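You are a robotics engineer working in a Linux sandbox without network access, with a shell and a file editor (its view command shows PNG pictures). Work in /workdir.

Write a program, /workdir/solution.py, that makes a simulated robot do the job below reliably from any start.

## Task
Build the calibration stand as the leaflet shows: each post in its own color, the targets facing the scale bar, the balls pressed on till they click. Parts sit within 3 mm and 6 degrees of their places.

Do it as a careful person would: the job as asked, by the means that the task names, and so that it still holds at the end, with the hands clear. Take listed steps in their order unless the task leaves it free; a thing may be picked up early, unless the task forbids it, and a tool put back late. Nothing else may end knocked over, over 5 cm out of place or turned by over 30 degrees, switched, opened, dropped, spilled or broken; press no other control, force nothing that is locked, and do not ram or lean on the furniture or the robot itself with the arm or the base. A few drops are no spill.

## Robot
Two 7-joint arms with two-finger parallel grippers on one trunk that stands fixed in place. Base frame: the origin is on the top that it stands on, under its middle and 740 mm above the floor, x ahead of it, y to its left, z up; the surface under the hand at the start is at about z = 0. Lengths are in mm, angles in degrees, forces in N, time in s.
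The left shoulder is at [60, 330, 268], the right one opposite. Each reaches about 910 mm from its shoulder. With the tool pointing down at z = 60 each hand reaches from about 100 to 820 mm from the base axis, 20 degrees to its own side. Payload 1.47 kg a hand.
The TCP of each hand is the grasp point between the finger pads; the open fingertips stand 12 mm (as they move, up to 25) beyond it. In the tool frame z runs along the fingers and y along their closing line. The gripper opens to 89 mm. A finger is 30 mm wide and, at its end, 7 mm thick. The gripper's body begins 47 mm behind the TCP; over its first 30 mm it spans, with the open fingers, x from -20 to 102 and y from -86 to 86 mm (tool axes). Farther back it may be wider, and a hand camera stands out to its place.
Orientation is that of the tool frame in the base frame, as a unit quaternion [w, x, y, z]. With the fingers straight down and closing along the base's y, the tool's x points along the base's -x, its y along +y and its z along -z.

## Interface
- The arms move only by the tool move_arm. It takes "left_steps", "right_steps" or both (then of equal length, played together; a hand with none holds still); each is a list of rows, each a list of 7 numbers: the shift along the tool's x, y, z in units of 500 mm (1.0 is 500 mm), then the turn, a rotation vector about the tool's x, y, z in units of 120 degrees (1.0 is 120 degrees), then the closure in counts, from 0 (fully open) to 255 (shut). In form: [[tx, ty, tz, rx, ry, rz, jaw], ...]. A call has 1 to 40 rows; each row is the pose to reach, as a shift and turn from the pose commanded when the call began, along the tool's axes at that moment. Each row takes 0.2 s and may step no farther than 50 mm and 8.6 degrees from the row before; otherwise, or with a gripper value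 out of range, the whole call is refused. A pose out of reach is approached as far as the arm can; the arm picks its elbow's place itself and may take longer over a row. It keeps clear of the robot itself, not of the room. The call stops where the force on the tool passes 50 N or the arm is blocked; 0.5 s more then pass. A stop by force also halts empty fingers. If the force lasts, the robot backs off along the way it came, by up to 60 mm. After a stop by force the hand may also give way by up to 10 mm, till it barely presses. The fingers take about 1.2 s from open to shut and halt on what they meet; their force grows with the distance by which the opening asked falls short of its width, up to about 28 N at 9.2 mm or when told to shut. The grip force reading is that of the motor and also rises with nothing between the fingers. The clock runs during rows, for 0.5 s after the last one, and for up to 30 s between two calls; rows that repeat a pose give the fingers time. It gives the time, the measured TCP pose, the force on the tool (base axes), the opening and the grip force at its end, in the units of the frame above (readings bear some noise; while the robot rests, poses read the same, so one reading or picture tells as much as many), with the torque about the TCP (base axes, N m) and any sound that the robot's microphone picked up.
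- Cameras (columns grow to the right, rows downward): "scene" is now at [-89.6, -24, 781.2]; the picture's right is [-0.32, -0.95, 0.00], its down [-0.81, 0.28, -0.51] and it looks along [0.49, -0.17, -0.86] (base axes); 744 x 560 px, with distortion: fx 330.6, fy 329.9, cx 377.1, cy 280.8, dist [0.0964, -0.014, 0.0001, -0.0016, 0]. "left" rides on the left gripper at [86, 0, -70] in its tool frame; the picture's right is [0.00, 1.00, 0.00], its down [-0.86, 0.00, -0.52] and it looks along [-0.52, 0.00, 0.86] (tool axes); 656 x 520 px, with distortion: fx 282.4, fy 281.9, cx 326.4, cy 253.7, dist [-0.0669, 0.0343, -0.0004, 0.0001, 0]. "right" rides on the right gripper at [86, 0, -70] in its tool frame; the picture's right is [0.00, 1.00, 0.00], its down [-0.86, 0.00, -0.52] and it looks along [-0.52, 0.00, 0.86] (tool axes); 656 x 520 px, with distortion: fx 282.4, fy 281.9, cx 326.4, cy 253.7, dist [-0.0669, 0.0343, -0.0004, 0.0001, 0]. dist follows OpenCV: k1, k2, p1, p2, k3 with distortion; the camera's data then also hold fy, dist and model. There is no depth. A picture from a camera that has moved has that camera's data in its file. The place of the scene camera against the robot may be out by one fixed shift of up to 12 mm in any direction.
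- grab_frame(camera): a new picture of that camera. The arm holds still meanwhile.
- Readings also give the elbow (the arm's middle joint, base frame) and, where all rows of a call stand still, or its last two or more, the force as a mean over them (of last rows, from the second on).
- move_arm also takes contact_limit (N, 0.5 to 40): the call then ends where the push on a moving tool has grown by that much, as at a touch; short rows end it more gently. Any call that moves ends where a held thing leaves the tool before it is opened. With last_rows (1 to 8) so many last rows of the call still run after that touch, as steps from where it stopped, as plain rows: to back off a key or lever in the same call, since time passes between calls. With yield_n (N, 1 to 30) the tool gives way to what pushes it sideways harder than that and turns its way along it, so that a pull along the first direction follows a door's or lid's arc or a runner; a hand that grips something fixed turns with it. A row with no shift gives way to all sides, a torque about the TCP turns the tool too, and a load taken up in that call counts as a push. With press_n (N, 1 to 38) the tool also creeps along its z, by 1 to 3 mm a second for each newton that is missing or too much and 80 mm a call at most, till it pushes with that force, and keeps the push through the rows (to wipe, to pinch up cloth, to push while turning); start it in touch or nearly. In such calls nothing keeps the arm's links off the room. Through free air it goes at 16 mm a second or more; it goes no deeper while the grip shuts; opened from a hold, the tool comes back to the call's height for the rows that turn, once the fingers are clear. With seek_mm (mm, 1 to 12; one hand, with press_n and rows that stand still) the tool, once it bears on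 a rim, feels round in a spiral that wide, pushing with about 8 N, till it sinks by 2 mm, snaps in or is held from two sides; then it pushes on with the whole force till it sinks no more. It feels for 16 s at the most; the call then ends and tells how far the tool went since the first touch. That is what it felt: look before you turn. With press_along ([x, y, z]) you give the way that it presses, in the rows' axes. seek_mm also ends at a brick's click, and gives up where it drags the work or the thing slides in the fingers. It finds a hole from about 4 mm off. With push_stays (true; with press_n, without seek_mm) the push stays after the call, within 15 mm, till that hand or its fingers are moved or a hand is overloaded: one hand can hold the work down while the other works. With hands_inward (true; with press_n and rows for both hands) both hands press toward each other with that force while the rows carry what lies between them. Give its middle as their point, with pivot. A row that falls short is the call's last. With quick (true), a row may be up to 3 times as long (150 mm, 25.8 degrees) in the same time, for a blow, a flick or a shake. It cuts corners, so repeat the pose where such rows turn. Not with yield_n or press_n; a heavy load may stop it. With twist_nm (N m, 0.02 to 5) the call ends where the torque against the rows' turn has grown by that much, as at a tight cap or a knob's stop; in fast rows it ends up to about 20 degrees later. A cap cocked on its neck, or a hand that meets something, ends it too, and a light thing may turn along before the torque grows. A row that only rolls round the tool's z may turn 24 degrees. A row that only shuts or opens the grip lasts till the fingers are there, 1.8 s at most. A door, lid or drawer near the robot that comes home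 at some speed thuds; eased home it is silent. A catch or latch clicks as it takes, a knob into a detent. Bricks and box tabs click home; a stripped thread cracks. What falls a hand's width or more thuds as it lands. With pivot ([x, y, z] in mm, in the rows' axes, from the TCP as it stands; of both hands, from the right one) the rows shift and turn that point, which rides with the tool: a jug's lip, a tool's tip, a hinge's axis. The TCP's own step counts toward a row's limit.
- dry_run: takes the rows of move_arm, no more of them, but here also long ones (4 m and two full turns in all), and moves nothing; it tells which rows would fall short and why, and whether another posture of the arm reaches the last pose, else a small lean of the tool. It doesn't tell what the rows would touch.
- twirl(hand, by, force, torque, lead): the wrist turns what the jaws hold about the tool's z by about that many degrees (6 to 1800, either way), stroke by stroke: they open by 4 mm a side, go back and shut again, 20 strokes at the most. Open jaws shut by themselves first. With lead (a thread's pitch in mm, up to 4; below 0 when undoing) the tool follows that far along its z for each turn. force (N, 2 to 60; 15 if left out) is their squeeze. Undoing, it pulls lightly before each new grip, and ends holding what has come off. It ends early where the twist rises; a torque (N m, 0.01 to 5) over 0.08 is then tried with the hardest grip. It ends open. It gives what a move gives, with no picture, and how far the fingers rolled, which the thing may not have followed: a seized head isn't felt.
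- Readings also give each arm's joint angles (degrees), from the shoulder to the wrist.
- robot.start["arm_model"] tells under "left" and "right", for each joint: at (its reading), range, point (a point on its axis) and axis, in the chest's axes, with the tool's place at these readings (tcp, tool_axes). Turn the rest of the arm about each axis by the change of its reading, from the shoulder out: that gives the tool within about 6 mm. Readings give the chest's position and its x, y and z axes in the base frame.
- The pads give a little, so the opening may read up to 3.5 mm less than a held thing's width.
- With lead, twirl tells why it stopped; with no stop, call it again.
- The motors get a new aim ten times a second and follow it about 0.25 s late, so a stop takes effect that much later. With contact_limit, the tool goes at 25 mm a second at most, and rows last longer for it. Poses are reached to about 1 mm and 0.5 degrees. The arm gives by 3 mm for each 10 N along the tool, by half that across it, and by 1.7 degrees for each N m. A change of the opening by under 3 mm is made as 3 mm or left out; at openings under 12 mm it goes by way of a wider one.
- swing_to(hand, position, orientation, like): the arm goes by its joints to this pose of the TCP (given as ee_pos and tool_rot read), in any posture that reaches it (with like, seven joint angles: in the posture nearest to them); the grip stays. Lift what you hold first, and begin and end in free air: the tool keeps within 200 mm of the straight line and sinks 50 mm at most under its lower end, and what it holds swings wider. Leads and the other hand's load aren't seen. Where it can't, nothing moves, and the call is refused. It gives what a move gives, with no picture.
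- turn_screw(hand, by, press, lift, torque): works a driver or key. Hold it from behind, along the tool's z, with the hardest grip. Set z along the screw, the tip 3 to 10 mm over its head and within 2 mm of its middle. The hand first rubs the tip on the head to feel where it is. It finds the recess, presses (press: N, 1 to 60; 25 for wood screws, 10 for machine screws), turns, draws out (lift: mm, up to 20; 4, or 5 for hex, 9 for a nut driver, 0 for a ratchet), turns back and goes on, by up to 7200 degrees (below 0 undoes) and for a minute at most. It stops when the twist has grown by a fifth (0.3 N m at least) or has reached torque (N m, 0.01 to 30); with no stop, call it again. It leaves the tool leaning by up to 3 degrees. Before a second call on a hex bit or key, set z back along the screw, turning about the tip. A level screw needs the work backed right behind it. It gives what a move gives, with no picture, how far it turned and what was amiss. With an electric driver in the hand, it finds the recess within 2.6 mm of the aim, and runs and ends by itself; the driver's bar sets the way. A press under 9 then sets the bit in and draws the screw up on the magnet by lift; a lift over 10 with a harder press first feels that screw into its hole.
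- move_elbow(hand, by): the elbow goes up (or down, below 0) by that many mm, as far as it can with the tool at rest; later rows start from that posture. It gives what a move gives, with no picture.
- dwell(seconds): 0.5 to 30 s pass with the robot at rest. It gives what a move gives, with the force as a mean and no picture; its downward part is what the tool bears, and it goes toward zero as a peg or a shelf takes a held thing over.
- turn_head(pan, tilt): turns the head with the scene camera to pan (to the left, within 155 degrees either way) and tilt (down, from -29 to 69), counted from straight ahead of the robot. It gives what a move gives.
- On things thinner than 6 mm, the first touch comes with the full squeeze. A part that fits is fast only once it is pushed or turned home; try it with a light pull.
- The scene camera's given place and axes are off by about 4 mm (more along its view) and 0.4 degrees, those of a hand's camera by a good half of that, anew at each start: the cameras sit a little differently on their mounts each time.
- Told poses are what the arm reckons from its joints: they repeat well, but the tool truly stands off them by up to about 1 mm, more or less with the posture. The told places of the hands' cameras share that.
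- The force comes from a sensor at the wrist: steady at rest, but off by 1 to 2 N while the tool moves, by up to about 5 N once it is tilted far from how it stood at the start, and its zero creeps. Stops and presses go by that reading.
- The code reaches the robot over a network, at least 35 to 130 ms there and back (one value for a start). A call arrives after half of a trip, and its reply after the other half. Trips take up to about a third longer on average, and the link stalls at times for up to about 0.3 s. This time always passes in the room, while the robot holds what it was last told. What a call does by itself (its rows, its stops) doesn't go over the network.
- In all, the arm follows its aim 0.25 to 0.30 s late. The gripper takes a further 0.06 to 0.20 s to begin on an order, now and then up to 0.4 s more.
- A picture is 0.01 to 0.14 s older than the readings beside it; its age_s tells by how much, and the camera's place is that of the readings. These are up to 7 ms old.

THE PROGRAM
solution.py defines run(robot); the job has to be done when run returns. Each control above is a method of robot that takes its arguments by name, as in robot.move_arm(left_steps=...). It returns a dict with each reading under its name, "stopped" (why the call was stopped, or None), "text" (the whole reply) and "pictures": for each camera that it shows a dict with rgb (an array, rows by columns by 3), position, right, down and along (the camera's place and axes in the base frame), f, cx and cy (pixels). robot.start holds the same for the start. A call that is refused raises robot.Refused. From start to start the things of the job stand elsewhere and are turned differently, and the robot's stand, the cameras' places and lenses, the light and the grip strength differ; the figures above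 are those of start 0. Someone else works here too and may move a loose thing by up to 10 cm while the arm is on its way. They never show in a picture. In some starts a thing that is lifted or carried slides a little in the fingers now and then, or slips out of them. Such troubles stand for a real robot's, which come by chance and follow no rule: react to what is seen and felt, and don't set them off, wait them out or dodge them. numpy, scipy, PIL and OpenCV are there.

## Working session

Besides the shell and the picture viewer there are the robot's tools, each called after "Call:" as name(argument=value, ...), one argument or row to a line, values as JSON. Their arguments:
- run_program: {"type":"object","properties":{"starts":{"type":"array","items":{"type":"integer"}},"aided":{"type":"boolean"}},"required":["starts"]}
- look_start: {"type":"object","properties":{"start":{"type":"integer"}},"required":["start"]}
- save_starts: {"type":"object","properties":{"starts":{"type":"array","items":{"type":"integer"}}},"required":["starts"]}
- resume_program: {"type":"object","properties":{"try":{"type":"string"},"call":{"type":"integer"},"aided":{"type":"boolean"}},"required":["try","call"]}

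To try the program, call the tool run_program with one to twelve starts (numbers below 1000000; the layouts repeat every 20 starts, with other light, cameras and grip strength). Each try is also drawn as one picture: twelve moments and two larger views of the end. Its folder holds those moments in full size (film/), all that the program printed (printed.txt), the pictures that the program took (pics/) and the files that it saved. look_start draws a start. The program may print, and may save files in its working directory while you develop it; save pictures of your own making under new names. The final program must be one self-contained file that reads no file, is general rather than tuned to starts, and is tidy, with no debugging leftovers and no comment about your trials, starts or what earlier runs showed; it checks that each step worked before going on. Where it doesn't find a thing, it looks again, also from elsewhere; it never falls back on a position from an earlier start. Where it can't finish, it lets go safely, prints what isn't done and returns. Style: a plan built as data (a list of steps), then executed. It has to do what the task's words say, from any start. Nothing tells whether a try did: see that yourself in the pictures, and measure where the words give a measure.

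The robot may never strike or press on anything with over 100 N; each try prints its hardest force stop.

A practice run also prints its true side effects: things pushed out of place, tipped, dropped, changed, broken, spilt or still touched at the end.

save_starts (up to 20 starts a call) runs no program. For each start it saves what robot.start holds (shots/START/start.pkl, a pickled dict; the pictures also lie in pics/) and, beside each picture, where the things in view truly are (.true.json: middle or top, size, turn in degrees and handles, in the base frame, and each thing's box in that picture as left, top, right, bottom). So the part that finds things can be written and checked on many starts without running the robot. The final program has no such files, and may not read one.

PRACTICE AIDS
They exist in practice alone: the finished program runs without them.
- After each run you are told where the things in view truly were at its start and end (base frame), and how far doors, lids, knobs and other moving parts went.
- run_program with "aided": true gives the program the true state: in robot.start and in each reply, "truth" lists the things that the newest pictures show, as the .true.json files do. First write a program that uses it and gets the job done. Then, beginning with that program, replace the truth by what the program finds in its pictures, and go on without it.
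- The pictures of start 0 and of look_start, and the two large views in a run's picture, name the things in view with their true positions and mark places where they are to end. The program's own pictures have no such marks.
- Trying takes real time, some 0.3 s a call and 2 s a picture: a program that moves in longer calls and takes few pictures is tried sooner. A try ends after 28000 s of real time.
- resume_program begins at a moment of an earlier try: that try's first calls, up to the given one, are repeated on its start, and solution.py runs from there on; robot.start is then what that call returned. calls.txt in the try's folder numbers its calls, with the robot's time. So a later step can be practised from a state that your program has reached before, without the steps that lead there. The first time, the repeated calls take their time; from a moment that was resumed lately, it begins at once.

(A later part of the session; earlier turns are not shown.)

Call:
run_program(
  starts=[27,21,22,23,25,26,28,29],
)

```text
start 27: the program ran to its end; ended at 562 s after 329 calls; force stops 0; side effects: none; picture: runs/010_start27/film.png
truly, at the start (base frame, mm): blue post middle [380.0, 415.0, 64.0], turned -90.0 degrees; red post middle [380.0, 355.0, 49.0], turned -90.0 degrees; yellow post middle [380.0, 295.0, 79.0], turned -90.0 degrees; checkered target middle [310.0, 395.0, 43.0], turned -90.0 degrees; checkered target middle [310.0, 315.0, 43.0], turned -90.0 degrees; scale bar middle [252.0, -196.0, 6.0], turned 42.0 degrees; white ball middle [477.0, -91.0, 24.0], turned -162.0 degrees; white ball middle [475.0, -247.0, 24.0], turned 76.0 degrees; white ball middle [347.0, -315.0, 24.0], turned 134.0 degrees; calibration plate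 middle [325.0, 100.0, 20.0], turned -90.0 degrees; leaflet middle [648.0, 150.0, 133.0], turned -85.0 degrees
truly, at the end (base frame, mm): blue post middle [360.0, 15.0, 73.0], turned -31.0 degrees; red post middle [360.0, 185.0, 58.0], turned -129.0 degrees; yellow post middle [365.0, 100.0, 88.0], turned -14.0 degrees; checkered target middle [317.0, 148.0, 52.0], turned -90.0 degrees; checkered target middle [317.0, 52.0, 52.0], turned -90.0 degrees; scale bar middle [277.0, 100.0, 24.0], turned 90.0 degrees; white ball middle [360.0, 185.0, 112.0], turned -82.0 degrees; white ball middle [360.0, 15.0, 142.0], turned 154.0 degrees; white ball middle [365.0, 100.0, 172.0], turned -139.0 degrees
The stand is built and checked.

start 21: the program ran to its end; ended at 550 s after 334 calls; force stops 0; side effects: none; picture: runs/010_start21/film.png
truly, at the start (base frame, mm): blue post middle [380.0, 265.0, 64.0], turned -90.0 degrees; red post middle [380.0, 205.0, 49.0], turned -90.0 degrees; yellow post middle [380.0, 145.0, 79.0], turned -90.0 degrees; checkered target middle [310.0, 245.0, 43.0], turned -90.0 degrees; checkered target middle [310.0, 165.0, 43.0], turned -90.0 degrees; scale bar middle [172.0, -332.0, 6.0], turned 89.0 degrees; white ball middle [464.0, -218.0, 24.0], turned 63.0 degrees; white ball middle [209.0, -9.0, 24.0], turned -58.0 degrees; white ball middle [429.0, -349.0, 24.0], turned -64.0 degrees; calibration plate middle [325.0, -50.0, 20.0], turned -90.0 degrees; leaflet middle [652.0, -46.0, 133.0], turned -87.0 degrees
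truly, at the end (base frame, mm): blue post middle [360.0, -135.0, 73.0], turned -15.0 degrees; red post middle [360.0, 35.0, 58.0], turned 105.0 degrees; yellow post middle [365.0, -50.0, 88.0], turned 58.0 degrees; checkered target middle [317.0, -2.0, 52.0], turned -90.0 degrees; checkered target middle [317.0, -98.0, 52.0], turned -90.0 degrees; scale bar middle [277.0, -50.0, 24.0], turned -90.0 degrees; white ball middle [360.0, -135.0, 142.0], turned 90.0 degrees; white ball middle [360.0, 35.0, 112.0], turned 11.0 degrees; white ball middle [365.0, -50.0, 172.0], turned -62.0 degrees
The stand is built and checked.

start 22: the program ran to its end; ended at 514 s after 316 calls; force stops 0; side effects: none; picture: runs/010_start22/film.png
truly, at the start (base frame, mm): blue post middle [330.0, 215.0, 64.0], turned -90.0 degrees; red post middle [330.0, 155.0, 49.0], turned -90.0 degrees; yellow post middle [330.0, 95.0, 79.0], turned -90.0 degrees; checkered target middle [260.0, 195.0, 43.0], turned -90.0 degrees; checkered target middle [260.0, 115.0, 43.0], turned -90.0 degrees; scale bar middle [415.0, -171.0, 6.0], turned 94.0 degrees; white ball middle [403.0, -77.0, 24.0], turned -45.0 degrees; white ball middle [311.0, -420.0, 33.0], turned -93.0 degrees; white ball middle [239.0, -438.0, 24.0], turned -92.0 degrees; leaflet middle [621.0, -152.0, 133.0], turned -79.0 degrees; calibration plate middle [275.0, -100.0, 20.0], turned -90.0 degrees; camera lens middle [640.0, 480.0, 40.0], turned -90.0 degrees
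truly, at the end (base frame, mm): blue post middle [310.0, -185.0, 73.0], turned -52.0 degrees; red post middle [310.0, -15.0, 58.0], turned -89.0 degrees; yellow post middle [315.0, -100.0, 88.0], turned -180.0 degrees; checkered target middle [267.0, -52.0, 52.0], turned -90.0 degrees; checkered target middle [267.0, -148.0, 52.0], turned -90.0 degrees; scale bar middle [227.0, -100.0, 24.0], turned 90.0 degrees; white ball middle [310.0, -15.0, 112.0], turned -78.0 degrees; white ball middle [310.0, -185.0, 142.0], turned -71.0 degrees; white ball middle [315.0, -100.0, 172.0], turned -20.0 degrees
The stand is built and checked.

start 23: the program ran to its end; ended at 610 s after 343 calls; force stops 0; side effects: none; picture: runs/010_start23/film.png
truly, at the start (base frame, mm): blue post middle [380.0, 165.0, 64.0], turned -90.0 degrees; red post middle [380.0, 105.0, 49.0], turned -90.0 degrees; yellow post middle [380.0, 45.0, 79.0], turned -90.0 degrees; checkered target middle [310.0, 145.0, 43.0], turned -90.0 degrees; checkered target middle [310.0, 65.0, 43.0], turned -90.0 degrees; scale bar middle [172.0, -520.0, 6.0], turned 14.0 degrees; white ball middle [241.0, -389.0, 24.0], turned 16.0 degrees; white ball middle [167.0, -386.0, 24.0], turned 106.0 degrees; white ball middle [394.0, -459.0, 33.0], turned 88.0 degrees; leaflet middle [591.0, -199.0, 133.0], turned -85.0 degrees; calibration plate middle [325.0, -150.0, 20.0], turned -90.0 degrees
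truly, at the end (base frame, mm): blue post middle [360.0, -235.0, 73.0], turned -165.0 degrees; red post middle [360.0, -65.0, 58.0], turned 150.0 degrees; yellow post middle [365.0, -150.0, 88.0], turned -165.0 degrees; checkered target middle [317.0, -102.0, 52.0], turned -91.0 degrees; checkered target middle [317.0, -198.0, 52.0], turned -90.0 degrees; scale bar middle [277.0, -150.0, 24.0], turned 90.0 degrees; white ball middle [360.0, -65.0, 112.0], turned -84.0 degrees; white ball middle [365.0, -150.0, 172.0], turned 118.0 degrees; white ball middle [360.0, -235.0, 142.0], turned -27.0 degrees
The stand is built and checked.

start 25: the program ran to its end; ended at 1177 s after 658 calls; force stops 0; side effects: none; picture: runs/010_start25/film.png
truly, at the start (base frame, mm): blue post middle [380.0, 265.0, 64.0], turned -90.0 degrees; red post middle [380.0, 205.0, 49.0], turned -90.0 degrees; yellow post middle [380.0, 145.0, 79.0], turned -90.0 degrees; checkered target middle [310.0, 245.0, 43.0], turned -90.0 degrees; checkered target middle [310.0, 165.0, 43.0], turned -90.0 degrees; scale bar middle [110.0, -151.0, 6.0], turned -163.0 degrees; white ball middle [244.0, -272.0, 24.0], turned -113.0 degrees; white ball middle [470.0, -28.0, 24.0], turned 125.0 degrees; white ball middle [316.0, -224.0, 24.0], turned -170.0 degrees; calibration plate middle [325.0, -50.0, 20.0], turned -90.0 degrees; leaflet middle [655.0, 42.0, 133.0], turned -78.0 degrees
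truly, at the end (base frame, mm): blue post middle [380.0, 265.0, 64.0], turned -90.0 degrees; red post middle [380.0, 205.0, 49.0], turned -90.0 degrees; yellow post middle [380.0, 145.0, 79.0], turned -90.0 degrees; checkered target middle [348.0, 324.0, 28.0], turned -88.0 degrees; checkered target middle [316.0, -97.0, 52.0], turned -90.0 degrees; scale bar middle [276.0, -49.0, 24.0], turned 89.0 degrees; white ball middle [244.0, -272.0, 24.0], turned -113.0 degrees; white ball middle [470.0, -28.0, 24.0], turned 125.0 degrees; white ball middle [316.0, -224.0, 24.0], turned -170.0 degrees
Going back over it: the target slipped out of the fingers.
Going back over it: the target is nowhere to be seen.
Going back over it: the right arm has no clear way.
Going back over it: there is no way to take the target.
Going back over it: the right arm has no clear way.
Going back over it: there is no way to take the target.
Going back over it: the right arm has no clear way.
Going back over it: there is no way to take the target.
Going back over it: there is no way to take the target.
Going back over it: there is no way to take the target.
Not done: target in the left slot, facing the bar.
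Not done: yellow post in its socket.
Not done: blue post in its socket.
Not done: red post in its socket.
Not done: ball pressed on the red post.
Not done: ball pressed on the blue post.
Not done: ball pressed on the yellow post.
The stand could not be checked as finished.

start 26: the program ran to its end; ended at 551 s after 321 calls; force stops 0; side effects: none; picture: runs/010_start26/film.png
truly, at the start (base frame, mm): blue post middle [380.0, 315.0, 64.0], turned -90.0 degrees; red post middle [380.0, 255.0, 49.0], turned -90.0 degrees; yellow post middle [380.0, 195.0, 79.0], turned -90.0 degrees; checkered target middle [310.0, 295.0, 43.0], turned -90.0 degrees; checkered target middle [310.0, 215.0, 43.0], turned -90.0 degrees; scale bar middle [418.0, -392.0, 6.0], turned -94.0 degrees; white ball middle [451.0, -155.0, 24.0], turned 115.0 degrees; white ball middle [470.0, 24.0, 24.0], turned -82.0 degrees; white ball middle [283.0, -218.0, 24.0], turned 161.0 degrees; leaflet middle [637.0, -17.0, 133.0], turned -83.0 degrees; calibration plate middle [325.0, 0.0, 20.0], turned -90.0 degrees
truly, at the end (base frame, mm): blue post middle [360.0, -85.0, 73.0], turned 58.0 degrees; red post middle [360.0, 85.0, 58.0], turned -122.0 degrees; yellow post middle [365.0, 0.0, 88.0], turned -163.0 degrees; checkered target middle [317.0, 48.0, 52.0], turned -90.0 degrees; checkered target middle [317.0, -48.0, 52.0], turned -90.0 degrees; scale bar middle [277.0, 0.0, 24.0], turned -90.0 degrees; white ball middle [360.0, -85.0, 142.0], turned 64.0 degrees; white ball middle [360.0, 85.0, 112.0], turned -52.0 degrees; white ball middle [365.0, 0.0, 172.0], turned 144.0 degrees
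The stand is built and checked.

start 28: the program ran to its end; ended at 659 s after 372 calls; force stops 0; side effects: none; picture: runs/010_start28/film.png
truly, at the start (base frame, mm): blue post middle [380.0, 365.0, 64.0], turned -90.0 degrees; red post middle [380.0, 305.0, 49.0], turned -90.0 degrees; yellow post middle [380.0, 245.0, 79.0], turned -90.0 degrees; checkered target middle [310.0, 345.0, 43.0], turned -90.0 degrees; checkered target middle [310.0, 265.0, 43.0], turned -90.0 degrees; scale bar middle [119.0, -170.0, 6.0], turned -90.0 degrees; white ball middle [216.0, -305.0, 24.0], turned -75.0 degrees; white ball middle [268.0, -148.0, 24.0], turned 150.0 degrees; white ball middle [495.0, 22.0, 24.0], turned -179.0 degrees; calibration plate middle [325.0, 50.0, 20.0], turned -90.0 degrees; leaflet middle [672.0, 74.0, 133.0], turned -97.0 degrees
truly, at the end (base frame, mm): blue post middle [360.0, -35.0, 73.0], turned 105.0 degrees; red post middle [360.0, 135.0, 58.0], turned 104.0 degrees; yellow post middle [365.0, 50.0, 88.0], turned 0.0 degrees; checkered target middle [317.0, 98.0, 52.0], turned -91.0 degrees; checkered target middle [317.0, 2.0, 52.0], turned -90.0 degrees; scale bar middle [277.0, 50.0, 24.0], turned -90.0 degrees; white ball middle [365.0, 50.0, 172.0], turned -43.0 degrees; white ball middle [360.0, -35.0, 142.0], turned 95.0 degrees; white ball middle [360.0, 135.0, 112.0], turned -13.0 degrees
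Going back over it: the fingers missed the scale bar.
Going back over it: the target slipped out of the fingers.
The stand is built and checked.

start 29: the program ran to its end; ended at 617 s after 357 calls; force stops 0; side effects: none; picture: runs/010_start29/film.png
truly, at the start (base frame, mm): blue post middle [280.0, 365.0, 64.0], turned -90.0 degrees; red post middle [280.0, 305.0, 49.0], turned -90.0 degrees; yellow post middle [280.0, 245.0, 79.0], turned -90.0 degrees; checkered target middle [210.0, 345.0, 43.0], turned -90.0 degrees; checkered target middle [210.0, 265.0, 43.0], turned -90.0 degrees; scale bar middle [94.0, -158.0, 6.0], turned -80.0 degrees; white ball middle [411.0, -301.0, 24.0], turned 178.0 degrees; white ball middle [186.0, -109.0, 24.0], turned -58.0 degrees; white ball middle [358.0, -58.0, 24.0], turned -168.0 degrees; leaflet middle [564.0, -21.0, 133.0], turned -92.0 degrees; camera lens middle [590.0, 630.0, 40.0], turned -90.0 degrees; calibration plate middle [225.0, 50.0, 20.0], turned -90.0 degrees
truly, at the end (base frame, mm): blue post middle [260.0, -35.0, 73.0], turned 128.0 degrees; red post middle [259.0, 135.0, 58.0], turned -119.0 degrees; yellow post middle [265.0, 50.0, 88.0], turned -90.0 degrees; checkered target middle [217.0, 2.0, 52.0], turned -90.0 degrees; checkered target middle [217.0, 98.0, 52.0], turned -90.0 degrees; scale bar middle [176.0, 49.0, 24.0], turned 90.0 degrees; white ball middle [265.0, 50.0, 172.0], turned -125.0 degrees; white ball middle [260.0, -35.0, 142.0], turned 56.0 degrees; white ball middle [259.0, 135.0, 112.0], turned -80.0 degrees
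Going back over it: the blue post slipped out of the fingers.
The stand is built and checked.
```

```bash
cd /workdir && ls && wc -l src/*.py && cat build.sh && cat src/00*.py src/10_math.py src/20_parts.py src/25_plan.py
```

```text
build.sh
dev
pics
runs
shots
solution.py
src
start0
v
  202 src/10_math.py
  128 src/20_parts.py
   33 src/25_plan.py
  117 src/30_vision.py
  104 src/32_fit.py
  167 src/34_find.py
  373 src/40_arm.py
  138 src/50_world.py
  118 src/60_grasp.py
  128 src/65_look.py
  328 src/70_build.py
 1836 total
#!/bin/bash
cd /workdir; cat src/*.py "$@" > solution.py; python3 -c "import ast;ast.parse(open('solution.py').read())" && wc -l solution.py
import functools
import itertools
from dataclasses import dataclass

import cv2
import numpy as np
from scipy.sparse.csgraph import dijkstra
from scipy.spatial.transform import Rotation

X, Y, Z = EYE = np.eye(3)


# ---------------------------------------------------------------- geometry

def unit(v):
    v = np.asarray(v, float)
    return v / np.maximum(norm(v), 1e-12)[..., None]


def norm(v):
    return np.sqrt(np.einsum('...i,...i', v, v))


def turned(vector):
    """Rotation matrix of a rotation vector in degrees."""
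    return Rotation.from_rotvec(np.array(vector, float), degrees=True).as_matrix()


def spin(axis, degrees):
    return turned(np.multiply.outer(degrees, unit(axis)))


def turn_of(R):
    return Rotation.from_matrix(R).as_rotvec(degrees=True)


def angle(a, b):
    return np.degrees(np.arccos(np.clip((unit(a) * unit(b)).sum(-1), -1, 1)))


def onto(a, b):
    """The least turn that takes direction a to direction b."""
    axis = np.cross(a, b)
    return spin(axis if norm(axis) > 1e-9 else np.cross(a, (0.6, 0.8, 0.1)), angle(a, b))


def directions(count):
    """Unit vectors spread evenly over the sphere."""
    z, turn = (np.arange(count) + 0.5) / count * 2 - 1, np.arange(count) * np.pi * (3 - 5 ** 0.5)
    return np.c_[np.sqrt(1 - z * z) * np.cos(turn), np.sqrt(1 - z * z) * np.sin(turn), z]


def heading(v):
    return np.degrees(np.arctan2(v[1], v[0]))


class Pose:
    """A place and an orientation; a @ b chains two of them."""

    def __init__(self, p=(0, 0, 0), R=EYE):
        self.p, self.R = np.array(p, float), np.array(R, float)

    def __matmul__(self, other):
        return Pose(self(other.p), self.R @ other.R)

    def __call__(self, points):
        return np.asarray(points, float) @ self.R.T + self.p

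    def inverse(self):
        return Pose(-self.p @ self.R, self.R.T)

    def local(self, points):
        return (np.asarray(points, float) - self.p) @ self.R

    def shifted(self, by):
        return Pose(self.p + by, self.R)

    def nudged(self, step):
        """Shifted by step[:3] and turned by step[3:], both in its own axes."""
        return self @ Pose(step[:3], turned(step[3:6]))

    def swung(self, R, about):
        """Turned by R, given in the outer frame, about a point."""
        return Pose(about + R @ (self.p - about), R @ self.R)

    def step_to(self, other):
        return np.r_[self.local(other.p), turn_of(self.R.T @ other.R)]


def flat(x, y, z=0.0, yaw=0.0):
    return Pose((x, y, z), spin(Z, yaw))


def pointing(yaw=0.0, pitch=0.0):
    """Tool axes: fingers down, leaned by pitch toward where the camera looks."""
    return spin(Z, yaw) @ spin(Y, 180.0 - pitch)


@dataclass
class Solid:
    """A box, a rod along z or a ball, given by its half sizes."""
    kind: str
    pose: Pose
    half: np.ndarray
    paint: str
    crisp: bool = True

    def moved(self, pose):
        return Solid(self.kind, pose @ self.pose, self.half, self.paint, self.crisp)

    def distance(self, points):
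        q = np.abs(self.pose.local(points))
        if self.kind == 'ball':
            return norm(q) - self.half[0]
        if self.kind == 'rod':
            q[..., 0] = q[..., 1] = norm(q[..., :2])
        x, y, z = np.moveaxis(q - self.half, -1, 0)
        outside = np.maximum(x, 0) ** 2 + np.maximum(z, 0) ** 2 + np.maximum(y, 0) ** 2 * (self.kind == 'box')
        return np.sqrt(outside) + np.minimum(np.maximum(np.maximum(x, y), z), 0)

    def depth(self, eye, rays):
        """How far each unit ray from the eye goes till it enters the solid."""
        o, d = self.pose.local(eye), rays @ self.pose.R
        d = np.where(np.abs(d) < 1e-9, 1e-9, d)
        ends = np.stack([(-self.half - o) / d, (self.half - o) / d])
        near, far = ends.min(0).max(1), ends.max(0).min(1)
        if self.kind != 'box':
            n = 3 if self.kind == 'ball' else 2
            a, b = (d[:, :n] ** 2).sum(1), d[:, :n] @ o[:n]
            square = b * b - a * (o[:n] @ o[:n] - self.half[0] ** 2)
            root = np.sqrt(np.maximum(square, 0))
            near = np.maximum(near, (-b - root) / a)
            far = np.where(square > 0, np.minimum(far, (root - b) / a), -1)
        return np.where((near < far) & (near > 0), near, np.inf)

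    def outline(self, eye, gap):
        """Points on the silhouette seen from the eye, and its direction at each."""
        o, h = self.pose.local(eye), self.half
        points, ways = [np.zeros((0, 3))], [np.zeros((0, 3))]

        def line(middle, axis):
            count = int(2 * h[axis] / gap)
            if count:
                along = ((np.arange(count) + 0.5) / count * 2 - 1) * (h[axis] - 0.3 * gap)
                points.append(middle + np.outer(along, EYE[axis]))
                ways.append(np.tile(EYE[axis], (count, 1)))

        turns = np.linspace(0, 2 * np.pi, max(12, int(2 * np.pi * h[0] / gap)), endpoint=False)
        ring = np.c_[np.cos(turns), np.sin(turns), 0 * turns]
        if self.kind == 'box':
            for axis, s, t in itertools.product(range(3), (-1, 1), (-1, 1)):
                i, j = (axis + 1) % 3, (axis + 2) % 3
                if (s * o[i] > h[i]) != (t * o[j] > h[j]):
                    line(s * h[i] * EYE[i] + t * h[j] * EYE[j], axis)
        elif self.kind == 'rod':
            for s in (-1, 1):
                rim = ring[(ring @ o > h[0]) != (s * o[2] > h[2])]
                points.append(rim * h[0] + s * h[2] * Z)
                ways.append(np.cross(Z, rim))
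                if norm(o[:2]) > h[0]:
                    side = heading(o) + s * np.degrees(np.arccos(h[0] / norm(o[:2])))
                    line(spin(Z, side) @ X * h[0], 2)
        else:
            sine, w = min(h[0] / norm(o), 1.0), unit(o)
            u = unit(np.cross(w, EYE[np.argmin(np.abs(w))]))
            rim = ring @ np.array([u, np.cross(w, u), w])
            points.append(h[0] * (rim * np.sqrt(1 - sine ** 2) + sine * w))
            ways.append(np.cross(w, rim))
        return self.pose(np.vstack(points)), np.vstack(ways) @ self.pose.R.T


def box(x, y, z, paint, crisp=True):
    """A box between the given lower and upper limits."""
    limits = np.array([x, y, z], float)
    return Solid('box', Pose(limits.mean(1)), np.ptp(limits, axis=1) / 2, paint, crisp)


def rod(x, y, z, radius, paint, crisp=True):
    return Solid('rod', Pose((x, y, np.mean(z))), np.array([radius, radius, np.ptp(z) / 2]), paint, crisp)


def sphere(centre, radius, paint):
    return Solid('ball', Pose(centre), np.full(3, float(radius)), paint)


def distance_to(solids, points):
    return np.min([s.distance(points) for s in solids] + [np.full(np.shape(points)[:-1], 1e4)], axis=0)


def cast(solids, eye, rays):
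    """Index and depth of the first solid along each ray; -1 where it meets the table."""
    depth = np.where(rays[:, 2] < -1e-3, -eye[2] / np.minimum(rays[:, 2], -1e-3), 1e5)
    index = np.full(len(rays), -1)
    for i, solid in enumerate(solids):
        way = solid.pose.p - eye
        room = way @ way - solid.half @ solid.half
        near = np.flatnonzero(rays @ way > np.sqrt(room)) if room > 0 else np.arange(len(rays))
        if len(near):
            depths = solid.depth(eye, rays[near])
            first = depths < depth[near]
            index[near[first]], depth[near[first]] = i, depths[first]
    return index, depth


# ---------------------------------------------------------------- the kit

# Colours as they appear once a picture is balanced on the table's wood, with their factors in shade and in light.
PAINTS = {
    'wood': ((200, 165, 105), 0.4, 1.2), 'black': ((36, 38, 39), 0.5, 1.35), 'slate': ((66, 68, 68), 0.55, 1.25),
    'holder': ((60, 61, 59), 0.5, 2.0), 'frame': ((110, 110, 106), 0.35, 1.7), 'gray': ((90, 88, 82), 0.55, 1.6),
    'steel': ((110, 105, 95), 0.2, 2.3), 'alu': ((200, 202, 198), 0.5, 1.3), 'white': ((198, 194, 182), 0.5, 1.3),
    'paper': ((170, 163, 150), 0.7, 1.45), 'ink': ((36, 33, 29), 0.4, 1.8), 'print': ((185, 177, 160), 0.15, 1.3),
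    'red': ((100, 16, 15), 0.4, 2.2), 'yellow': ((140, 100, 15), 0.45, 1.7), 'blue': ((20, 48, 80), 0.45, 2.3),
    'orange': ((200, 100, 45), 0.45, 1.3), 'finger': ((40, 37, 32), 0.3, 2.0),
}
# Gloss and blur can make a strong colour this much paler.
FADING = {'red': 0.25, 'blue': 0.2, 'yellow': 0.65}
PLATE_TOP, SEAT_HEIGHT, RACK_TOP = 16.0, 18.0, 9.0
POST_LENGTHS = {'red': 80.0, 'yellow': 140.0, 'blue': 110.0}
TIP_LENGTH = 10.0
SOCKETS = {'red': (35, 85), 'yellow': (40, 0), 'blue': (35, -85)}
SLOTS = {'left': (-8, 48), 'right': (-8, -48)}
PIN_X, PIN_Y = -48, 70
SOCKET_TOP, SLOT_TOP, PIN_TOP = 40.0, 32.0, 36.0
POST_HOLDERS = [(35, 60), (35, 0), (35, -60)]
TARGET_HOLDERS = [(-35, 40), (-35, -40)]
BALL_RADIUS, BALL_HEIGHT = 19.0, 29.0


def plate_shape():
    shape = [box((-69.7, 69.7), (-114.7, 114.7), (4, PLATE_TOP), 'black')]
    shape += [box((x - 7.4, x + 7.4), (y - 19.4, y + 19.4), (PLATE_TOP, SLOT_TOP), 'frame') for x, y in SLOTS.values()]
    shape += [rod(x, y, (PLATE_TOP, SOCKET_TOP), 13.3, colour) for colour, (x, y) in SOCKETS.items()]
    shape += [box((x - 4, x + 4), (y - 16, y + 16), (SLOT_TOP, SLOT_TOP + 0.1), 'ink', False) for x, y in SLOTS.values()]
    shape += [rod(x, y, (SOCKET_TOP, SOCKET_TOP + 0.1), 8, 'ink', False) for x, y in SOCKETS.values()]
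    return shape + [rod(PIN_X, y, (PLATE_TOP, PIN_TOP), 4, 'steel', False) for y in (-PIN_Y, PIN_Y)]


def rack_shape():
    shape = [box((-59.6, 59.6), (-89.6, 89.6), (1.8, RACK_TOP), 'slate')]
    shape += [box((x - 8, x + 8), (y - 20, y + 20), (RACK_TOP, 20), 'holder', False) for x, y in TARGET_HOLDERS]
    return shape + [rod(x, y, (RACK_TOP, 22), 12, 'holder', False) for x, y in POST_HOLDERS]


def strip_shape():
    shape = [box((-24.6, 24.6), (-94.6, 94.6), (1.8, RACK_TOP), 'slate')]
    return shape + [rod(0, y, (RACK_TOP, 18), 4, 'holder', False) for y in (-65, 0, 65)]


def leaflet_shape():
    """The sheet leans back from its lower edge, which is the origin, onto a prop."""
    sheet = box((0, 2), (-209, 209), (0, 298), 'print').moved(Pose((0, 0, 3), spin(Y, 28.5)))
    prop = box((-2, 0), (-200, 200), (0, 260), 'print', False).moved(Pose((193, 0, 0), spin(Y, -11)))
    return [sheet, prop, box((8, 193), (-209, 209), (0, 3), 'print', False)]


def case_shape():
    return [box((-75, 75), (-100, 100), (0, 66), 'orange')]


def lens_shape():
    return [rod(0, 0, (0, 79), 33, 'ink')]


def bar_shape():
    shape = [box((-85, 85), (-12, 12), (0, 12), 'alu')]
    shape += [box((x - 5, x + 5), (-9, 9), (12, 12.1), 'ink') for x in range(-50, 51, 20)]
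    return shape + [rod(x, 0, (-0.1, 12.1), 4.5, 'ink', False) for x in (-PIN_Y, PIN_Y)]


def target_shape():
    """The checkered face looks along -x; the origin is the end of the tab."""
    shape = [box((-2.9, 2.9), (-24.6, 24.6), (18.2, 67.8), 'gray'), box((-2.9, 2.9), (-14.8, 14.8), (0, 18.2), 'gray')]
    for i, j in itertools.product((0, 1), (0, 1)):
        shape.append(box((-3.1, -2.9), (23 * i - 23, 23 * i), (20 + 23 * j, 43 + 23 * j), 'ink' if i == j else 'paper'))
    return shape


def post_shape(colour):
    neck = POST_LENGTHS[colour] - TIP_LENGTH
    return [rod(0, 0, (0, neck), 6.85, colour), rod(0, 0, (neck, neck + TIP_LENGTH), 4, 'steel', False)]


def ball_shape():
    """The origin is the sphere's centre; the collar opens along -z."""
    return [sphere((0, 0, 0), BALL_RADIUS, 'white'), rod(0, 0, (0.3 - BALL_HEIGHT, -16.5), 8.7, 'ink')]


# How each kind of part can rest: what is up in its own frame, and the height of its origin above the floor.
TIPPED = spin(Y, 68) @ Z
RESTS = {'bar': [(Z, 0), (-Z, 12), (Y, 12), (-Y, 12)], 'target': [(Z, 0), (X, 3), (-X, 3)],
         'post': [(Z, 0), (X, 7)], 'ball': [(Z, BALL_HEIGHT), (TIPPED, BALL_RADIUS)]}
ROUND = ('post', 'ball')
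# Moves about its middle after which a part looks much the same.
LOOKALIKES = {'bar': [Pose(shift * X, spin(X, roll)) for roll in (0, 90, 180, 270) for shift in (0, -20, 20)],
              'post': [Pose(), Pose(R=spin(X, 180))],
              'target': [Pose(R=spin(X, roll) @ spin(Z, yaw)) for roll in (0, 90, 180, 270) for yaw in (0, 180)],
              'ball': [Pose()] + [Pose(R=onto(Z, way)) for way in directions(60)]}


class Trouble(Exception):
    """A step did not work out this time."""


@dataclass(eq=False)
class Thing:
    name: str
    kind: str
    shape: list
    pose: Pose = None
    seated: object = None
    lost: bool = True
    probes: tuple = None

    def solids(self, pose=None):
        return [s.moved(pose or self.pose) for s in self.shape]

    @property
    def core(self):
        """The middle of its main solid, in its own frame."""
        return self.shape[0].pose.p

    @property
    def middle(self):
        return self.pose(self.core)

    def lose(self, why=''):
        """Takes it that the thing has to be found again; gives the trouble to raise."""
        self.lost, self.seated = True, None
        return Trouble(why)


# ---------------------------------------------------------------- the plan

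@dataclass(eq=False)
class Step:
    """Put a part on its seat, given in the plate's frame, in one of some turns; it is guided over the last depth mm."""
    title: str
    part: str
    seat: Pose
    depth: float
    turns: tuple = (0,)
    onto: str = None

    def goals(self, plate):
        return [plate.pose @ self.seat @ flat(0, 0, 0, turn) for turn in self.turns]

    def offset(self, part, pose, plate):
        """How far a pose of the part is off the seat: the shift of its middle, and its turn."""
        goal = min(self.goals(plate), key=lambda goal: norm(goal.step_to(pose)[3:]))
        turn = angle(pose.R[:, 2], Z) if part.kind in ROUND else norm(goal.step_to(pose)[3:])
        return pose(part.core) - goal(part.core), turn


ANY_TURN = tuple(range(0, 360, 15))
PLAN = [Step('scale bar on its pins', 'scale bar', flat(PIN_X, 0, SEAT_HEIGHT, 90), PIN_TOP - SEAT_HEIGHT, (0, 180))]
PLAN += [Step(f'target in the {side} slot, facing the bar', 'target', flat(*SLOTS[side], SEAT_HEIGHT),
              SLOT_TOP - SEAT_HEIGHT) for side in ('right', 'left')]
PLAN += [Step(f'{colour} post in its socket', f'{colour} post', flat(*SOCKETS[colour], SEAT_HEIGHT),
              SOCKET_TOP - SEAT_HEIGHT, ANY_TURN) for colour in ('yellow', 'blue', 'red')]
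PLAN += [Step(f'ball pressed on the {colour} post', 'ball',
              flat(*SOCKETS[colour], SEAT_HEIGHT + POST_LENGTHS[colour] - TIP_LENGTH + BALL_HEIGHT),
              TIP_LENGTH, ANY_TURN, onto=f'{colour} post') for colour in ('red', 'blue', 'yellow')]cat: 'src/00*.py': No such file or directory
```

```bash
cd /workdir && cat src/50_world.py src/60_grasp.py
```

```text
# ---------------------------------------------------------------- what stands where

FLOOR = box((-2000, 2000), (-2000, 2000), (-100, 0), 'wood')
UNSEEN = box((230, 800), (-900, 900), (0, 275), 'wood')
# How far a thing may be off (shifts, then turns) when it rests on something level, and when it may lie anyhow.
LEVEL, ANYHOW = (6, 6, 0.3, 0.2, 0.2, 8), (6, 6, 6, 10, 10, 10)


class World:
    """The things on the table, as last seen."""

    def __init__(self):
        self.leaflet, self.plate, self.rack, self.strip, *others = self.fixtures = [
            Thing(name, name, shape) for name, shape in (
                ('leaflet', leaflet_shape()), ('plate', plate_shape()), ('rack', rack_shape()),
                ('peg strip', strip_shape()), ('case', case_shape()), ('lens', lens_shape()))]
        self.parts = [Thing('scale bar', 'bar', bar_shape())] + [Thing('ball', 'ball', ball_shape()) for _ in SOCKETS]
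        self.parts += [Thing(f'{colour} post', 'post', post_shape(colour)) for colour in SOCKETS]
        self.parts += [Thing('target', 'target', target_shape()) for _ in SLOTS]
        self.things = self.fixtures + self.parts
        self.table, self.unseen = box((-50, 750), (-900, 900), (-40, 0), 'wood'), [UNSEEN]
        self.random = np.random.default_rng(0)

    def solids(self, skip=None):
        return [s for t in self.things if t is not skip and not t.lost for s in t.solids()]

    def room(self, skip=None):
        """All that an arm has to keep clear of; a wall is taken to stand behind the table."""
        wall = box(self.table.pose.p[0] + self.table.half[0] + np.array([20, 200]), (-2000, 2000), (0, 2000), 'wood')
        return [FLOOR, wall] + self.unseen + self.solids(skip)

    def floor_under(self, point):
        """The height of the table, or of the board that lies on it there."""
        for board, top in ((self.plate, SEAT_HEIGHT), (self.rack, RACK_TOP), (self.strip, RACK_TOP)):
            if not board.lost and (np.abs(board.pose.local(point))[:2] < board.shape[0].half[:2]).all():
                return top
        return 0.0

    def settled(self, thing, pose):
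        """The nearest pose in which a thing lies still on what is under it."""
        middle, poses = pose(thing.core), []
        for up, height in RESTS.get(thing.kind, [(Z, 0)]):
            if thing.kind in ROUND:
                up = spin(Z, heading(pose.R[2])) @ up
            rest = pose.swung(onto(pose.R @ up, Z), middle)
            poses.append(rest.shifted((height + self.floor_under(middle) * (thing.kind in RESTS) - rest.p[2]) * Z))
        return min(poses, key=lambda rest: norm(pose.step_to(rest) / [1, 1, 1, 4, 4, 4]))

    def slots_for(self, thing):
        """The holders and seats in which a thing may stand."""
        poses = [] if self.plate.lost else [self.plate.pose @ step.seat for step in PLAN if step.part == thing.name]
        holders = [] if self.rack.lost else {'post': POST_HOLDERS, 'target': TARGET_HOLDERS}.get(thing.kind, [])
        return poses + [self.rack.pose @ flat(0, 0, 0, yaw) @ flat(x, y, RACK_TOP) for x, y in holders for yaw in (0, 180)]

    def face_rack(self):
        """The rack looks alike from both ends; the posts in it tell which end is which."""
        posts = [part.pose.p for part in self.parts if part.kind == 'post' and not part.lost]
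        if posts and not self.rack.lost and np.median(self.rack.pose.local(posts)[:, 0]) < 0:
            self.rack.pose = self.rack.pose @ flat(0, 0, 0, 180)

    def free_spots(self, part, count=4):
        """Places on the table with room all round, not far from a part and the plate."""
        grid = np.stack(np.meshgrid(np.arange(200, 560, 20), np.arange(-600, 601, 20), [10]), -1).reshape(-1, 3)
        bases = [rod(60, y, (0, 300), 110, 'white') for y in (-330, 330)]
        space = distance_to(self.solids(part) + HEAD_POLE + bases, grid)
        cost = norm(grid - part.middle) + norm(grid - self.plate.middle) - 12 * np.minimum(space, 140)
        spots = []
        for spot in grid[np.argsort(cost)]:
            if len(spots) < count and self.table.distance(spot - 40 * Z) < 1 and all(norm(spot - s) > 120 for s in spots):
                spots.append(spot)
        return spots

    def lay_downs(self, part):
        """Poses in which a part can be left on free spots of the table."""
        return [self.settled(part, Pose(spot - R @ part.core, R)) for spot in self.free_spots(part)
                for up, _ in RESTS[part.kind] for R in spin(Z, np.arange(0, 360, 30)) @ onto(up, Z)]

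    def move_plate(self, pose):
        change = pose @ self.plate.pose.inverse()
        for thing in [self.plate] + [p for p in self.parts if p.seated]:
            thing.pose = change @ thing.pose

    def locate(self, thing, evidence, window):
        """The pose of a thing that accounts best for what is odd in the views, or None."""
        others, beads, slots = self.solids(thing), thing_beads(thing.shape), self.slots_for(thing)
        boards = [FLOOR] + [t.solids()[0] for t in self.fixtures if not t.lost]
        spread = ANYHOW if thing.kind in RESTS else LEVEL
        changes = [Pose(thing.core) @ change @ Pose(-thing.core)
                   for change in LOOKALIKES.get(thing.kind, [Pose(), flat(0, 0, 0, 180)])]

        def gain(pose):
            return sum(item.gain(thing.solids(pose)) for item in evidence)

        def merit(pose):
            centres, radii = pose(beads[:, :3]), beads[:, 3]
            borne = gap_to(boards, centres, radii) > -3 and gap_to(others + [FLOOR], centres, radii) < 4
            in_slot = any(norm(slot.p - pose.p) < 3 and angle(slot.R[:, 2], pose.R[:, 2]) < 1 for slot in slots)
            return gain(pose)[0] * (1.25 if in_slot else 1 if borne else 0.5)

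        def refine(pose, spread):
            views = best_views([item.view for item in evidence], pose(thing.core))
            return fit(thing, views, others, spread, pose=pose) if views else Match(pose)

        guesses = [pose for pose in slots + [thing.pose] if pose and (np.clip(pose.p[:2], *window.T) == pose.p[:2]).all()]
        guesses += rough_poses(thing, evidence, window, self.random)
        for guess in sorted(guesses, key=merit, reverse=True)[:4]:
            if merit(guess) <= 0:
                break
            guess = max(guess, refine(guess, spread).pose, key=merit)
            variants = [guess @ change for change in changes]
            free = refine(max(variants, key=merit), spread)
            near = [slot for slot in slots if norm(slot(thing.core) - guess(thing.core)) < 25]
            level = refine(max(near + [self.settled(thing, pose) for pose in variants + [free.pose]], key=merit), LEVEL)
            scores = [merit(match.pose) * (0.3 + match.share) for match in (level, free)]
            match = level if 1.12 * scores[0] + 20 > scores[1] else free
            balance, total = gain(match.pose)
            note('  candidate', thing, match, round(balance), round(balance / (total + 1), 2), 'level/free', np.round(scores))
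            if match.share > 0.45 and match.seen > 20 and balance > 30 and match.share + balance / total > 0.85:
                return match.pose
        return None

    def find(self, things, views, around=None, radius=0.0):
        """Seeks things in some views, on the whole table or round a point; tells whether all were found."""
        window = self.table.pose.p[:2, None] + np.outer(self.table.half[:2], (-1, 1))
        if around is not None:
            window = around[:2, None] + np.array([-radius, radius])
        for thing in things:
            thing.lost = True
        evidence = [Evidence(view, self.solids(), self.table) for view in views]
        for thing in things:
            pose = self.locate(thing, evidence, window)
            if pose:
                thing.pose, thing.lost = pose, False
                for item in evidence:
                    item.add(thing.solids())
        return not any(thing.lost for thing in things)


# ---------------------------------------------------------------- choosing how to carry a part

PITCHES = (0, -12, 12, -24, 24, -35, 35, -45, 45, -56, 56)


def holds(part):
    """Where a part can be held: the point, the closing axis (None if round), the width, the bite and a cost."""
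    if part.kind == 'bar':
        return [((x, 0, 6), axis, width, 12, abs(x) / 25) for x in (0, -20, 20, -40, 40)
                for axis, width in ((Y, 24), (Z, 12))]
    if part.kind == 'target':
        return [((0, 0, 52), Y, 49.2, 14, 0), ((0, 0, 52), X, 6, 14, 3)]
    if part.kind == 'post':
        neck = 2 * part.core[2]
        return [((0, 0, z), None, 14, 18, (neck - 18 - z) / 25) for z in np.arange(neck - 18, 10, -25)]
    return [((0, 0, 0), None, 38, 13, 0)]


def closing_lines(part, axis):
    if axis is not None:
        line = part.pose.R @ axis
        return [line, -line] if abs(line[2]) < 0.6 else []
    axis = part.pose.R[:, 2]
    if abs(axis[2]) > 0.95:
        return unit(np.cross(axis, spin(Z, np.arange(0, 360, 15)) @ X))
    return [unit(np.cross(axis, Z)) * side for side in (-1, 1)]


def lean_cost(degrees):
    return abs(degrees) / 20 + (degrees / 40) ** 2


@dataclass(eq=False)
class Grasp:
    """A pose of the tool and the way up from it; point is where the part is pinched, in the tool's frame."""
    tool: Pose
    rise: np.ndarray
    point: np.ndarray
    width: float
    opening: float
    cost: float


def grasps(part, world):
    """Tool poses that close on a part from above, with the fingertips just clear of what it lies on."""
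    for point, axis, width, bite, cost in holds(part):
        at, tip = part.pose(point), fingertip(width)
        allowed = at[2] - world.floor_under(at) - 1.7
        for line, pitch in itertools.product(closing_lines(part, axis), PITCHES):
            down = unit(line[2] * line - Z)
            R = np.c_[np.cross(line, down), line, down] @ spin(Y, -pitch)
            corner = np.array([15.5 * np.clip(pitch / 12, -1, 1), 0, tip])
            inward = np.array([0, 0, tip - bite]) - corner
            deepest = np.clip(allowed / (R @ inward)[2], 0, 1)
            unseen_face = part.kind == 'target' and R[:, 0] @ part.pose.R[:, 0] > 0
            manners = [(Z, 8, 1, 0), (Z, 4, 1, 1)] + [(Z, 4, 0.5, 3)] * bool(deepest > 0.6)
            manners += [(-R[:, 2], 6, 1, 1)] * (abs(pitch) > 20 and not world.floor_under(at))
            for way, play, depth, price in manners:
                contact = corner + inward * min(deepest, depth)
                yield Grasp(Pose(at - R @ contact, R), HOVER * way, contact, width, width + 2 * play,
                            cost + price + lean_cost(pitch) + 2 * unseen_face)


def crowding(tool, rise, beads, room):
    """The cost of how near the hand comes to things on its way down to a pose."""
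    centres = tool(beads[:, :3]) + np.array([0, 0.2, 0.45, 0.7, 1])[:, None, None] * rise
    if gap_to(HEAD_POLE, centres, beads[:, 3]).min() < 10:
        return np.inf
    near = [s for s in room if s.half.min() > 0.5 and s.distance(tool.p) < 260]
    gaps = np.array([(s.distance(centres) - beads[:, 3]).min() for s in near])
    return np.inf if gaps.min() < 0.8 else (np.maximum(0, 7 - gaps) ** 2).sum() / 12


@dataclass
class Carry:
    arm: Arm
    part: Thing
    grasp: Grasp
    goal: Pose
    cost: float


def plan_carry(arm, part, options, goals, lift):
    """The cheapest way for an arm to bring a part, by one of some grasps, to one of some goals.

    lift is how high above the goal it has to arrive.
    """
    room, known, postures = arm.world.room(part), {}, []

    def cost_at(tool, pose, opening, rise):
        key = (opening, *np.round(rise), *np.round(tool.p), *np.round(tool.R.ravel(), 2))
        if key not in known:
            beads = hand_beads(opening)
            fits = gap_to(part.solids(pose), tool(beads[:, :3]), beads[:, 3]) > 1
            known[key] = crowding(tool, rise, beads, room) if fits else np.inf
            if known[key] < np.inf:
                postures.append(arm.reach([tool.shifted(rise), tool], beads, room))
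                known[key] += postures[-1][1]
        return known[key]

    pairs, axes = [], np.array([goal.R for goal in goals])
    for grasp in options:
        grip = part.pose.inverse() @ grasp.tool
        leans = angle(axes @ grip.R[:, 2], -Z)
        pairs += [(grasp.cost + lean_cost(lean), grasp, grip, goal) for lean, goal in zip(leans, goals) if lean < 60]
    best = None
    for cost, grasp, grip, goal in sorted(pairs, key=lambda pair: pair[0]):
        bound = best.cost if best else np.inf
        if cost > 0.75 * bound - 0.3 or len(postures) > (200 if best else 900):
            break
        cost += 0 if arm.load else cost_at(grasp.tool, part.pose, grasp.opening, grasp.rise)
        if cost < bound:
            cost += cost_at(goal @ grip, goal, grasp.opening, lift * Z)
        if cost < bound:
            best = Carry(arm, part, grasp, goal, cost)
    return best
```

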